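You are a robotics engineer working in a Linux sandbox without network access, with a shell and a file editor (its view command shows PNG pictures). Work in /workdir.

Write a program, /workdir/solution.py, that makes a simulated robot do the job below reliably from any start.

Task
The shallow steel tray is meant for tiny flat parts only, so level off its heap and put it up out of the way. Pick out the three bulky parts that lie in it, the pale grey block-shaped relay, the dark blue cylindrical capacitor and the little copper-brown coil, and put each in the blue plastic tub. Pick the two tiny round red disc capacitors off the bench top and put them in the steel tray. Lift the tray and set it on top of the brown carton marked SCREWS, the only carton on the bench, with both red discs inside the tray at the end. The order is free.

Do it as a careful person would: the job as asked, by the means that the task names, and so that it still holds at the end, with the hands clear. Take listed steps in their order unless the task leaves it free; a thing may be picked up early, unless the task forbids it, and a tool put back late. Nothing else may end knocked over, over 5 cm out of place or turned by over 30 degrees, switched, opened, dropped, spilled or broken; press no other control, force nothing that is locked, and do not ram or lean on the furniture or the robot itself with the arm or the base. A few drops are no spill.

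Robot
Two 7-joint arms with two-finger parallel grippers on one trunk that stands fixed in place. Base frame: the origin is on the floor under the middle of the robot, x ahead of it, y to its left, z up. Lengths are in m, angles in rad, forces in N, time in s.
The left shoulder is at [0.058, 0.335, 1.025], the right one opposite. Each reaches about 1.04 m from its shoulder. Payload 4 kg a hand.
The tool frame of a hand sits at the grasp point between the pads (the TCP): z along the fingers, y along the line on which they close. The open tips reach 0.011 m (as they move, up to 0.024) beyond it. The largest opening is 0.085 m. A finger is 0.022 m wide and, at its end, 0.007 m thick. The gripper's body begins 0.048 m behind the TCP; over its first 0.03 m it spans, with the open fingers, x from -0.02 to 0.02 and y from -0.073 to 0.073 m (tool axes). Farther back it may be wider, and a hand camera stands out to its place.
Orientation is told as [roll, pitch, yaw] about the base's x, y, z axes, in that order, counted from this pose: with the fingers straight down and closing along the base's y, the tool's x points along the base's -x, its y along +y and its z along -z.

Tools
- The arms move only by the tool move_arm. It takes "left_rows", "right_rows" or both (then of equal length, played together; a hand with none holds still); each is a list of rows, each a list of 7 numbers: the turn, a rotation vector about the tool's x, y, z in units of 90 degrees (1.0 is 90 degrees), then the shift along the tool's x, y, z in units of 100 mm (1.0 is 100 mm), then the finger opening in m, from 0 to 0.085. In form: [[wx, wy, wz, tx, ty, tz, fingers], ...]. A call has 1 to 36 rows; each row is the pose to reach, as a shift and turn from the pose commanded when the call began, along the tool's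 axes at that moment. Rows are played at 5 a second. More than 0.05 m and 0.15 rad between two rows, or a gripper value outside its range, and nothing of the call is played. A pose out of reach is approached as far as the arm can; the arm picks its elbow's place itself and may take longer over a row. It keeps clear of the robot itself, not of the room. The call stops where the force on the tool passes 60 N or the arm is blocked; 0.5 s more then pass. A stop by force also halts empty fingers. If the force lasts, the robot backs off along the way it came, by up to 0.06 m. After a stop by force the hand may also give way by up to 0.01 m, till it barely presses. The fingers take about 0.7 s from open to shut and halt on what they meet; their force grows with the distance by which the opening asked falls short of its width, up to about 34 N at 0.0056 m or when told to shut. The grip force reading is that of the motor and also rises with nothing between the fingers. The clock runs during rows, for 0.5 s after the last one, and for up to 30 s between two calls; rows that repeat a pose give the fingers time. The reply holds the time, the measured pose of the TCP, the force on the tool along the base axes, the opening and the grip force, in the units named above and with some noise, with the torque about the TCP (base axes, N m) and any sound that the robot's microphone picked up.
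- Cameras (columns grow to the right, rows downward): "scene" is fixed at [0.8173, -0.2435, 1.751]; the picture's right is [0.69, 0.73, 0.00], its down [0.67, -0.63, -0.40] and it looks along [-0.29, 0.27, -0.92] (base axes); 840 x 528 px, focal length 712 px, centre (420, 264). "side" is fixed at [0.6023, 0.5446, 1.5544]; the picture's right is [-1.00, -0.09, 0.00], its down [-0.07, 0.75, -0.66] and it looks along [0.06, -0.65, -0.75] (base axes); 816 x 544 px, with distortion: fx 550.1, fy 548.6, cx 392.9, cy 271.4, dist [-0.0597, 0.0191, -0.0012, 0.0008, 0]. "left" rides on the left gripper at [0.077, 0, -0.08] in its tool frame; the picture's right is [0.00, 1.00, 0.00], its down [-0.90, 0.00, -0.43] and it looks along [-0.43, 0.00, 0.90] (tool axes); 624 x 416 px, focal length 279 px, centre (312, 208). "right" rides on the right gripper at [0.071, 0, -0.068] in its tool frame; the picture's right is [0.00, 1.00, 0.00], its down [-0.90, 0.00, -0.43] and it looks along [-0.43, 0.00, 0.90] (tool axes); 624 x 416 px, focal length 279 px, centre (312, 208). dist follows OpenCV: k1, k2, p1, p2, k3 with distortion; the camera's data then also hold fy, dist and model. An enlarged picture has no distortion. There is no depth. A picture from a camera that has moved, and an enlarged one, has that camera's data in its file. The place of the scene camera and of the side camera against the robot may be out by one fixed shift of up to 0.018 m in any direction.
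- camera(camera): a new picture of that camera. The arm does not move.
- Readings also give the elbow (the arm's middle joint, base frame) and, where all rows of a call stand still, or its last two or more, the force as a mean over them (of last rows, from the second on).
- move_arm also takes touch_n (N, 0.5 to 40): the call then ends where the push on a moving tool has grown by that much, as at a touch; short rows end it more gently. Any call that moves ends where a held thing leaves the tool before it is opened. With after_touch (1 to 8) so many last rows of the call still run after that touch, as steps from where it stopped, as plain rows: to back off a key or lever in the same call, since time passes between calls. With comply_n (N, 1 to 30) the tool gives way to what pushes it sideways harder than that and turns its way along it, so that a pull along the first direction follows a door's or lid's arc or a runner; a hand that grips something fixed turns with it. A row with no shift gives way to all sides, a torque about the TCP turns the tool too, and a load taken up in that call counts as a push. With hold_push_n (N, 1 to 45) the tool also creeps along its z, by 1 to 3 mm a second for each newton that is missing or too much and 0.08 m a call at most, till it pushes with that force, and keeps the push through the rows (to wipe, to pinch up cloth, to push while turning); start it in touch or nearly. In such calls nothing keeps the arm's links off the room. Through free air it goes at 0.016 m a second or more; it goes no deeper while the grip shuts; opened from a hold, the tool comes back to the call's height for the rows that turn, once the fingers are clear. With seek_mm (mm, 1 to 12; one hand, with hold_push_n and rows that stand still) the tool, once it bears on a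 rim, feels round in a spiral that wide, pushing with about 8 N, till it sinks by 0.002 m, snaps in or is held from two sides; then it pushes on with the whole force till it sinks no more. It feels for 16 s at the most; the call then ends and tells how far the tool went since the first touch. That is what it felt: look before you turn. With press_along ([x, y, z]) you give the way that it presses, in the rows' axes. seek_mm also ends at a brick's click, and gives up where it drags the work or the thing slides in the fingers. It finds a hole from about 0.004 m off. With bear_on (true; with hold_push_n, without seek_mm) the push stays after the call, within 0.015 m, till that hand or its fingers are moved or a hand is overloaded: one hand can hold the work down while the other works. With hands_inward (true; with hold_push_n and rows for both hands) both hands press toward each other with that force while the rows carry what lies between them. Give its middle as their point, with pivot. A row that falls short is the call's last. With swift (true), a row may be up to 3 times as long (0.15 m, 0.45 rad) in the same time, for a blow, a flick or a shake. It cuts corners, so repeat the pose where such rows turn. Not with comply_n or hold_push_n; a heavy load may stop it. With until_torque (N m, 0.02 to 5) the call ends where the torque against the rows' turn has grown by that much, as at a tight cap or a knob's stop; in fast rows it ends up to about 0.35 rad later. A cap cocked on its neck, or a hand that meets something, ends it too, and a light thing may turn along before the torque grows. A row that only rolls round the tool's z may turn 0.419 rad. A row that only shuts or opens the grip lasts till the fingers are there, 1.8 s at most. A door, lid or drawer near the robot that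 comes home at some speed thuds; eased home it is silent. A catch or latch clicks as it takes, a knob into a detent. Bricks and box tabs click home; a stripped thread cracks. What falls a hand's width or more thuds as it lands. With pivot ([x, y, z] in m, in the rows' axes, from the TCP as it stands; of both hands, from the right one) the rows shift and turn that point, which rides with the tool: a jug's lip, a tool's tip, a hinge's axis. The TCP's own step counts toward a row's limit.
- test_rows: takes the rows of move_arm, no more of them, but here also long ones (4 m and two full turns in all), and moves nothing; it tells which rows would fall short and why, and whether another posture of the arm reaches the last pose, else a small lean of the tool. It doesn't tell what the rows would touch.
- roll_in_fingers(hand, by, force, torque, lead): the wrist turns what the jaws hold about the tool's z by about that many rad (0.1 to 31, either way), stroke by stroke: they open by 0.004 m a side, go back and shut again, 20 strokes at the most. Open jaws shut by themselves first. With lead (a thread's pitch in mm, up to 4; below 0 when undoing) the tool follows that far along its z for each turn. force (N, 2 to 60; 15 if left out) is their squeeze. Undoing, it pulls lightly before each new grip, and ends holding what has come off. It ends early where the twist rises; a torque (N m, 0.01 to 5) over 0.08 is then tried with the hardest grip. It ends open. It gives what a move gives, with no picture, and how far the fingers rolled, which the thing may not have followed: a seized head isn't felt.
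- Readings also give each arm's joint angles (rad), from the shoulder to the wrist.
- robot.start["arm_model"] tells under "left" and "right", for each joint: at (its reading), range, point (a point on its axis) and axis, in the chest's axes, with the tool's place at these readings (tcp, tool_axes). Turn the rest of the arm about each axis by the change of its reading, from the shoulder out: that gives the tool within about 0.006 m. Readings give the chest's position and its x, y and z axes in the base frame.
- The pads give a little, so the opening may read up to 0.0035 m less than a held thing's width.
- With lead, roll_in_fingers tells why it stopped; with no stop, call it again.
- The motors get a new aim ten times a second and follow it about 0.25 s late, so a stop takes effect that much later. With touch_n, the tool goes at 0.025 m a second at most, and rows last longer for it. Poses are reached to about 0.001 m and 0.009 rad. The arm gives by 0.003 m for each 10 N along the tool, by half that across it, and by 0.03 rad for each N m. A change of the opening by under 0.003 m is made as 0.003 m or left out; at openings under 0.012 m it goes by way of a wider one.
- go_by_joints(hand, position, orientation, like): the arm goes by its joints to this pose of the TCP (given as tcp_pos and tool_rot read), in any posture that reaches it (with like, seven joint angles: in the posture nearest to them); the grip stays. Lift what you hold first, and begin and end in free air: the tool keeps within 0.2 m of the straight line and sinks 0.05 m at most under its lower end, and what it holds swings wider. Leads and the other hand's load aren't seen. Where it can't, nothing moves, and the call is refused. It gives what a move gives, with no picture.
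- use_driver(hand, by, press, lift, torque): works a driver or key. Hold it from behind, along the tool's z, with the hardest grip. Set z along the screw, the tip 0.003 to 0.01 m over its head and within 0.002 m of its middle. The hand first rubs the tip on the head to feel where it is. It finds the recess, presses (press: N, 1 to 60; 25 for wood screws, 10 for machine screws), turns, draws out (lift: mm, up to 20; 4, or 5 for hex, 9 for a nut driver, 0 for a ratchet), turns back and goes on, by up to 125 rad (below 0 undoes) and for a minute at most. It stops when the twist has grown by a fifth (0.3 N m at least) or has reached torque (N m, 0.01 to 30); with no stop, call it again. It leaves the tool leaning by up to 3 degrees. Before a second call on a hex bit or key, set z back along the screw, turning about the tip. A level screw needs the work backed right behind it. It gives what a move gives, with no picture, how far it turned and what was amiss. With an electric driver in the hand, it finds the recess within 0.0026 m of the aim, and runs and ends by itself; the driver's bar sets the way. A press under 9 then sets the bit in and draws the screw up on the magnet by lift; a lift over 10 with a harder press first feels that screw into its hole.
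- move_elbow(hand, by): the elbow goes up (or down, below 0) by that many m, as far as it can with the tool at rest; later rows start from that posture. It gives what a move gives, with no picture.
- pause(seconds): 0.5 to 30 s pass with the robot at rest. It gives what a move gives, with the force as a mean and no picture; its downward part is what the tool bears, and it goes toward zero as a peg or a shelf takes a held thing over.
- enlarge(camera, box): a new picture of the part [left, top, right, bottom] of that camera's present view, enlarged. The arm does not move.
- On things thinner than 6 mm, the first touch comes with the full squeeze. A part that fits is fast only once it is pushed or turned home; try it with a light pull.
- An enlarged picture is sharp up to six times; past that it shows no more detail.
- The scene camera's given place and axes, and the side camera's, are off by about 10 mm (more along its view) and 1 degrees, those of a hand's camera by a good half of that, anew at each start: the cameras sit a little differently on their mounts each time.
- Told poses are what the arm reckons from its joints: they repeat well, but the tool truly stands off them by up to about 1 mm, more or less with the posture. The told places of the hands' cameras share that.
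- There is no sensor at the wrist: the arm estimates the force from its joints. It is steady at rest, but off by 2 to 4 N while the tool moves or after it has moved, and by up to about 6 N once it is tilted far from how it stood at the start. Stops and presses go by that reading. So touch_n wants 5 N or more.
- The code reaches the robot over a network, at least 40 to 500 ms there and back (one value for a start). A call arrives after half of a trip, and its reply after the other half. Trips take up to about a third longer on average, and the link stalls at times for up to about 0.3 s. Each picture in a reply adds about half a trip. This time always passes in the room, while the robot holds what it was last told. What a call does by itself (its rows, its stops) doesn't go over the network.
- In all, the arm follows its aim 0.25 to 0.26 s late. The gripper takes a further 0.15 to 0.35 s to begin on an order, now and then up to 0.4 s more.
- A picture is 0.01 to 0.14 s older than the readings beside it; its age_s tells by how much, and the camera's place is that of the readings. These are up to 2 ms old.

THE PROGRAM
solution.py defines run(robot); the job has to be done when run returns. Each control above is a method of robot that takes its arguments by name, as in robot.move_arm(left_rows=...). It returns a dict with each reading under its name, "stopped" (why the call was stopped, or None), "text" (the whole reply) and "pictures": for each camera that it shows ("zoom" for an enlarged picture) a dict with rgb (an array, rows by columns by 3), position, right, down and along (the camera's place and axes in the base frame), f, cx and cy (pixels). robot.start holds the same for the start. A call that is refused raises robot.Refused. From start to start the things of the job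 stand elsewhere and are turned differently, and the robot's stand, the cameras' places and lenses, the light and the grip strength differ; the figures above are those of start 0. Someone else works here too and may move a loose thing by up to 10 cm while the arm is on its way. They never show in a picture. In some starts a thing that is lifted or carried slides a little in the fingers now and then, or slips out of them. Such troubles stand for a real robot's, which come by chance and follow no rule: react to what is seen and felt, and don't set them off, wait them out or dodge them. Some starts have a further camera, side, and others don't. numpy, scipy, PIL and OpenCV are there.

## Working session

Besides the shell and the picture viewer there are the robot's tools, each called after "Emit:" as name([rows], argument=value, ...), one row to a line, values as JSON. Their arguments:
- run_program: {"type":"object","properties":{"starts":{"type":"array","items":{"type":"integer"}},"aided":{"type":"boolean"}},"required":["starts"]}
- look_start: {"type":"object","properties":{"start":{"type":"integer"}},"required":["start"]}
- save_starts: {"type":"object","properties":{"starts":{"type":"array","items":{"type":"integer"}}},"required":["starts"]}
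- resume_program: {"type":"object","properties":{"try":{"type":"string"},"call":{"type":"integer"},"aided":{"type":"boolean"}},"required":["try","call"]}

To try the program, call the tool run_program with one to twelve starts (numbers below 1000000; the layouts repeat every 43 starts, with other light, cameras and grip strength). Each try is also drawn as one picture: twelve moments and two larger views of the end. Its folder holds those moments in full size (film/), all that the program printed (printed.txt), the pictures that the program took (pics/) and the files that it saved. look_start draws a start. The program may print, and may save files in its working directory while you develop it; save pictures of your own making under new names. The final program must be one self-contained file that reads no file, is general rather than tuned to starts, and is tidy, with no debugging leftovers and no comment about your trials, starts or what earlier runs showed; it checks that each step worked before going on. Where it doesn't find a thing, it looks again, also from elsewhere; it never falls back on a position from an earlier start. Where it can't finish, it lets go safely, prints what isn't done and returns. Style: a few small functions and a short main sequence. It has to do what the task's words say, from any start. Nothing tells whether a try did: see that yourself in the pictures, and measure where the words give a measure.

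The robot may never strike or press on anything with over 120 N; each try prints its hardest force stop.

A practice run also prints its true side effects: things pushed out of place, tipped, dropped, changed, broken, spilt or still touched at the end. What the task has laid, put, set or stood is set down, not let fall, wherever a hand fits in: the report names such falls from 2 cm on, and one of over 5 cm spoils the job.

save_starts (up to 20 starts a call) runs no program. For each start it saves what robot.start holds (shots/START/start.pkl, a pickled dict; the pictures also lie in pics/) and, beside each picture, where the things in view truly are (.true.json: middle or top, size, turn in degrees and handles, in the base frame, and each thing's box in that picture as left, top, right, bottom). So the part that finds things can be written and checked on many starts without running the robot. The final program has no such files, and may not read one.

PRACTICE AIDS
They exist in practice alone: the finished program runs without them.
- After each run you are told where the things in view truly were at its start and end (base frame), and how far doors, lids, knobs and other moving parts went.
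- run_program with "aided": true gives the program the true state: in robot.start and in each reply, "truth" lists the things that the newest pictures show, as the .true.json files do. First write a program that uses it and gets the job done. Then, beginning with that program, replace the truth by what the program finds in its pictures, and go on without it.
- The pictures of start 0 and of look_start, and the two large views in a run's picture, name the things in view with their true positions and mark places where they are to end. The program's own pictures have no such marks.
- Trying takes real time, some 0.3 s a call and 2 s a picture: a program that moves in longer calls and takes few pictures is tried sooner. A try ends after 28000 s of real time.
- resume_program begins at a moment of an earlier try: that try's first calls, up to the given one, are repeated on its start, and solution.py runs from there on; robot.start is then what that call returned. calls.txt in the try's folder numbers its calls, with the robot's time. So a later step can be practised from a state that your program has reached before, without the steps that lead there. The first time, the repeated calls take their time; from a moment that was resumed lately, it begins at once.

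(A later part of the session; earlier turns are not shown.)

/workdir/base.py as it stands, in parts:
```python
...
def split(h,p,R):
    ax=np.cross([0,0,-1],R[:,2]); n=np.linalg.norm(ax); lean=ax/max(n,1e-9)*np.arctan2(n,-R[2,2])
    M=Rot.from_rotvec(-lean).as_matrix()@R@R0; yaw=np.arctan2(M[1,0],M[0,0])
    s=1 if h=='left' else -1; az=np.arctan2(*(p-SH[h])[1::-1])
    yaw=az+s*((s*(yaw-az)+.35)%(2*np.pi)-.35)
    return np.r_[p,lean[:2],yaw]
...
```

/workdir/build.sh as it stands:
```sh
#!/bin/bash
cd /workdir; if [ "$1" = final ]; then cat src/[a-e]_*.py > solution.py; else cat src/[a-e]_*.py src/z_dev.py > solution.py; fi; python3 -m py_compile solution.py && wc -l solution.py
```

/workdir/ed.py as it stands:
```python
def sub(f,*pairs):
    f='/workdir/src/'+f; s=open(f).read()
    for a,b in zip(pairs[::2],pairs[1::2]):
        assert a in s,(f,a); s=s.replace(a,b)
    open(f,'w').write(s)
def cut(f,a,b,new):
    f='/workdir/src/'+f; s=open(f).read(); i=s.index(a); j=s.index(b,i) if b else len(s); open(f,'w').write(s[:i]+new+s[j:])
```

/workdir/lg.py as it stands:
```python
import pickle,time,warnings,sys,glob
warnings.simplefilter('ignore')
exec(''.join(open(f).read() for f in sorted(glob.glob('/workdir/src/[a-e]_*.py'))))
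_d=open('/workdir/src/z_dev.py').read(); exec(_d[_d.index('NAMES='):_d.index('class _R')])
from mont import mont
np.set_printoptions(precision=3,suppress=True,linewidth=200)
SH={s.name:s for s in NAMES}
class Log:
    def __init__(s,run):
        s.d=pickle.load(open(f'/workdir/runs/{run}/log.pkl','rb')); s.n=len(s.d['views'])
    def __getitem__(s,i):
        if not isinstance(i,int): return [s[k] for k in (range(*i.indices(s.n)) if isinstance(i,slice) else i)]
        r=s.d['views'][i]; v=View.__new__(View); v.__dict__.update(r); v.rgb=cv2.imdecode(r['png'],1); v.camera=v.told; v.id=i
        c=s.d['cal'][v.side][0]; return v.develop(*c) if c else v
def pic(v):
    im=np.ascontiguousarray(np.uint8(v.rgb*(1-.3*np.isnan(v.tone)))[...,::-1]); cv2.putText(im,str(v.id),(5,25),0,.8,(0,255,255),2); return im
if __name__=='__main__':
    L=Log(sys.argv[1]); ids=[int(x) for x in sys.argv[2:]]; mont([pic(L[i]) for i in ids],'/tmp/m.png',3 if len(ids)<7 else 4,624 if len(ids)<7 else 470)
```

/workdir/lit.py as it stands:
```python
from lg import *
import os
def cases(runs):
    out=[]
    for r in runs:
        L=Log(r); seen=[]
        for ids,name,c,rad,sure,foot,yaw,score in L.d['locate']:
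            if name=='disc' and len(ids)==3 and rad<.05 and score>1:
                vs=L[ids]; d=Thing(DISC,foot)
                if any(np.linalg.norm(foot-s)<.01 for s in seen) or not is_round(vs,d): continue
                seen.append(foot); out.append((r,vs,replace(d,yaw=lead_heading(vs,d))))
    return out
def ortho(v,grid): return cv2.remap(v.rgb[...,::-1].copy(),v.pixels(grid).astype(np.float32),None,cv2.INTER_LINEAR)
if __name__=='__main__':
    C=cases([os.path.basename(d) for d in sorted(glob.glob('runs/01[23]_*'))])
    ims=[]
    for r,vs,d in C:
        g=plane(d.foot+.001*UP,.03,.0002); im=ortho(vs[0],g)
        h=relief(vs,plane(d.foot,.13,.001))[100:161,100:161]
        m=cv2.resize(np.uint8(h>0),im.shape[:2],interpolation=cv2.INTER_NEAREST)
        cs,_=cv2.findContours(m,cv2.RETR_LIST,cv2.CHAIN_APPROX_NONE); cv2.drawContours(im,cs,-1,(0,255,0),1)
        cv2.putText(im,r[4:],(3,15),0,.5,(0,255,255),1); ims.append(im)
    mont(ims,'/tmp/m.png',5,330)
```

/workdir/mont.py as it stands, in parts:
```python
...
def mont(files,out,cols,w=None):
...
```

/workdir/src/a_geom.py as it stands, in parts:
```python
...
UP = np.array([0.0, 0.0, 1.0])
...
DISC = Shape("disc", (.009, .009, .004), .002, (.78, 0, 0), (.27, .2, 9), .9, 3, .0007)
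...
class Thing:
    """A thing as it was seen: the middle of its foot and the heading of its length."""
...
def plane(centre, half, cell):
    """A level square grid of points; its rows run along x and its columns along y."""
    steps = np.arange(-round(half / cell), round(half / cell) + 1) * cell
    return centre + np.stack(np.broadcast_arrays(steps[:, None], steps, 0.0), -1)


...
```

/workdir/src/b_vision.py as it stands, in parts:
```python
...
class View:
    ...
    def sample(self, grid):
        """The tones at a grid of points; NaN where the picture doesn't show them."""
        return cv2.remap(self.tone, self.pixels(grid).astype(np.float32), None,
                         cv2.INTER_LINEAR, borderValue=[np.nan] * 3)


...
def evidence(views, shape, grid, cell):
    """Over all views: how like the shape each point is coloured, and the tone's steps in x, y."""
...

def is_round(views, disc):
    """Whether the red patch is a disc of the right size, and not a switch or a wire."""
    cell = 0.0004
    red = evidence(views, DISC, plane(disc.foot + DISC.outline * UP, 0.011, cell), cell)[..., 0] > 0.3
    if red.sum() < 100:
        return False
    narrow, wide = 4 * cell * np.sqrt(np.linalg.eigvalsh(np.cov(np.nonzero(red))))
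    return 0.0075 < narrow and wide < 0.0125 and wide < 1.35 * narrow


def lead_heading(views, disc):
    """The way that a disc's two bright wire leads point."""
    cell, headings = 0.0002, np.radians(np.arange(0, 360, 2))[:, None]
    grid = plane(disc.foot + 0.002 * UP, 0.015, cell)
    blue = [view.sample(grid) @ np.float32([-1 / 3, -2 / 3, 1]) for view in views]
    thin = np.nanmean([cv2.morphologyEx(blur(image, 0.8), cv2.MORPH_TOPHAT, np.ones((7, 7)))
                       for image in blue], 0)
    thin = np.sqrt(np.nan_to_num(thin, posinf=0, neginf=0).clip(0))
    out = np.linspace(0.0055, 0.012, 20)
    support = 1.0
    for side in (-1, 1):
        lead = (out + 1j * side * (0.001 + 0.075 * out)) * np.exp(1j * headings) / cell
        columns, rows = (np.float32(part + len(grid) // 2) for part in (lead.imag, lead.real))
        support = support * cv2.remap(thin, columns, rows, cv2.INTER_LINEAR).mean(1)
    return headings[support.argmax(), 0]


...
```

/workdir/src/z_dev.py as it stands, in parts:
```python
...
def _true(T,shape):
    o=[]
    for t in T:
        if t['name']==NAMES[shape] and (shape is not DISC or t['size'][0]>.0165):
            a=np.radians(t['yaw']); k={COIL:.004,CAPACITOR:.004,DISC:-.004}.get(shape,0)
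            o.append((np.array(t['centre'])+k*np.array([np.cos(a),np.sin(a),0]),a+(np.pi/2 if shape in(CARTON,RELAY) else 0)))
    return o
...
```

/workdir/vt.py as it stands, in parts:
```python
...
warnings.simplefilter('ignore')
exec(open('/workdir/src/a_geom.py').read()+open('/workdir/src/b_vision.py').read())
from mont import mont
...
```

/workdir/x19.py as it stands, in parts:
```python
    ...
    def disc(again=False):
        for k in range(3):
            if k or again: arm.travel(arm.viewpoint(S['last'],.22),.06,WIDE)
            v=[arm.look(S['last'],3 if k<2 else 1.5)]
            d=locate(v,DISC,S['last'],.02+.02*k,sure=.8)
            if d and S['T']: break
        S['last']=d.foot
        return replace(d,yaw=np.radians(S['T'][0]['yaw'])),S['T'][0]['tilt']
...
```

```bash
cd /workdir && cat > r1.py <<'E'
from lit import *
L=Log('032_start691')
ims=[]
for ids,p in (([70,71,72],(0.672,0.411,.76)),([61,62,63],(0.627,0.407,.76)),([48,49,50],(0.712,0.323,.76))):
    vs=L[ids]; g=plane(np.array(p)+.002*UP,.011,.0004)
    for v in vs: ims.append(cv2.resize(ortho(v,plane(np.array(p)+.002*UP,.011,.0001)),(275,275)))
    e=evidence(vs,DISC,g,.0004)[...,0]; ims.append(cv2.resize(np.uint8(np.dstack([e*200,e*200,(e>.3)*255]).clip(0,255)),(275,275),interpolation=cv2.INTER_NEAREST))
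    red=e>.3; print(red.sum(),4*.0004*np.sqrt(np.linalg.eigvalsh(np.cov(np.nonzero(red)))), np.nanmedian(vs[0].sample(g)[24:32,24:32],(0,1)))
mont(ims,'/tmp/m.png',4,275)
E
python3 r1.py
```

```text
358 [0.008 0.011] [ 0.506 -0.078  0.227]
890 [0.01  0.019] [ 0.796 -0.047 -0.087]
434 [0.009 0.01 ] [ 0.765 -0.05  -0.002]
```

View /tmp/m.png

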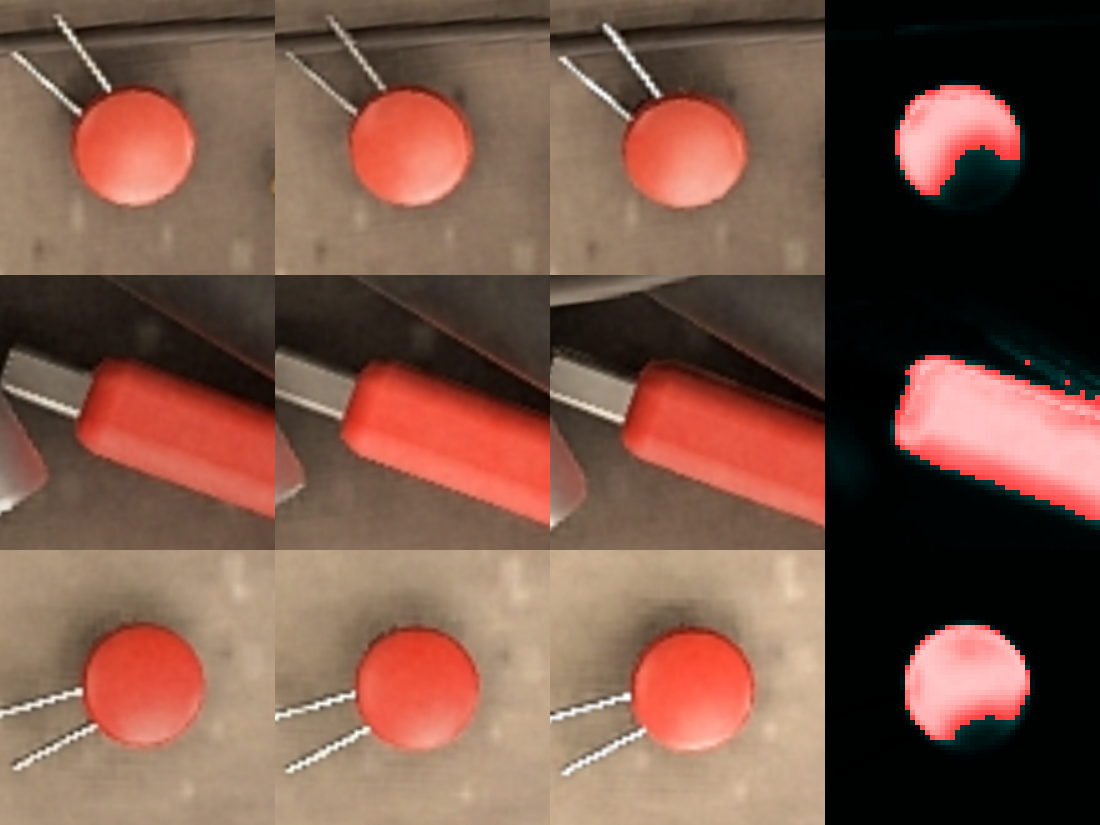

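```bash
cd /workdir && cat > r2.py <<'E'
from lit import *
rows=[];ims=[]
def feat(vs,foot):
    cell=.0004
    red=evidence(vs,DISC,plane(foot+DISC.outline*UP,.011,cell),cell)[...,0]>.3
    cs=cv2.findContours(np.uint8(red),cv2.RETR_EXTERNAL,cv2.CHAIN_APPROX_SIMPLE)[0]
    if not cs: return 0,0,0
    c=max(cs,key=cv2.contourArea); r=cv2.minEnclosingCircle(c)[1]
    return r*.4,cv2.contourArea(cv2.convexHull(c))/(np.pi*r*r+1e-9),red.sum()
for d in sorted(glob.glob('runs/0[123]*/log.pkl')):
    r=d.split('/')[1]
    try: L=Log(r)
    except Exception: continue
    seen=[]
    for ids,name,c,rad,sure,foot,yaw,score in L.d['locate']:
        if name=='disc' and len(ids)==3 and rad<.05 and score>.75:
            if any(np.linalg.norm(foot-s)<.002 for s in seen): continue
            seen.append(foot)
            try: vs=L[ids]
            except Exception: continue
            T=[t for v in vs for t in v.truth]
            if not T: continue
            true=any(np.linalg.norm(c[:2]-foot[:2])<.004 for c,a in _true(T,DISC))
            rows.append((true,r,ids[0],score,is_round(vs,Thing(DISC,foot)),*feat(vs,foot)))
pickle.dump(rows,open('/tmp/rows.pkl','wb'))
for t in (1,0):
    A=[r for r in rows if r[0]==t]; print(t,len(A),'old yes',sum(r[4] for r in A))
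    X=np.array([[r[3],r[5],r[6]] for r in A]); print(np.percentile(X,[0,1,5,25,50,75,95,99,100],axis=0).T)
print([ (r[1],r[2],round(r[3],2),round(r[5],1),round(r[6],2)) for r in rows if r[0] and (r[6]<.8 or not 4.2<r[5]<5.5 or r[3]<1.15)])
print([ (r[1],r[2],round(r[3],2),round(r[5],1),round(r[6],2)) for r in rows if not r[0] and r[6]>.5 and 3<r[5]<6.5])
E
sed -i 's/^from lit import \*/from lit import *\nfrom lg import _true/' r2.py; python3 r2.py
```

```text
1 178 old yes 177
[[1.135 1.147 1.204 1.301 1.322 1.347 1.37  1.387 1.39 ]
 [4.853 4.88  4.916 5.008 5.109 5.207 5.441 5.529 5.561]
 [0.73  0.786 0.866 0.903 0.924 0.935 0.948 0.952 0.962]]
0 55 old yes 0
[[0.755 0.758 0.771 0.907 1.054 1.129 1.148 1.151 1.152]
 [0.    0.    0.885 9.136 9.372 9.581 9.654 9.714 9.784]
 [0.    0.    0.067 0.483 0.501 0.523 0.578 0.667 0.755]]
[('013_start12', 48, np.float32(1.33), 5.5, 0.93), ('018_start20', 72, np.float32(1.21), 5.5, 0.73), ('021_start59', 48, np.float32(1.31), 5.6, 0.92), ('025_start59', 67, np.float32(1.34), 5.5, 0.93), ('027_start352', 48, np.float32(1.24), 5.4, 0.79), ('027_start353', 48, np.float32(1.35), 5.5, 0.92), ('027_start361', 83, np.float32(1.14), 5.0, 0.87), ('027_start361', 107, np.float32(1.14), 4.9, 0.86), ('032_start691', 70, np.float32(1.15), 5.0, 0.78)]
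[('032_start691', 118, np.float32(0.78), 4.9, 0.76)]
```

```bash
cd /workdir && python3 - <<'E'
from ed import *
cut('b_vision.py','def is_round(views, disc):','def lead_heading','''def is_round(views, disc):
    """Whether the red patch, less any gleam, is a disc of the right size and not a switch or a sleeve."""
    cell = 0.0004
    red = evidence(views, DISC, plane(disc.foot + DISC.outline * UP, 0.011, cell), cell)[..., 0] > 0.3
    for outline in cv2.findContours(np.uint8(red), cv2.RETR_EXTERNAL, cv2.CHAIN_APPROX_SIMPLE)[0]:
        radius, area = cv2.minEnclosingCircle(outline)[1], cv2.contourArea(cv2.convexHull(outline))
        if 0.0042 < radius * cell < 0.0062 and area > 0.6 * np.pi * radius ** 2:
            return True
    return False


''')
E
./build.sh
```

```text
1088 solution.py
```

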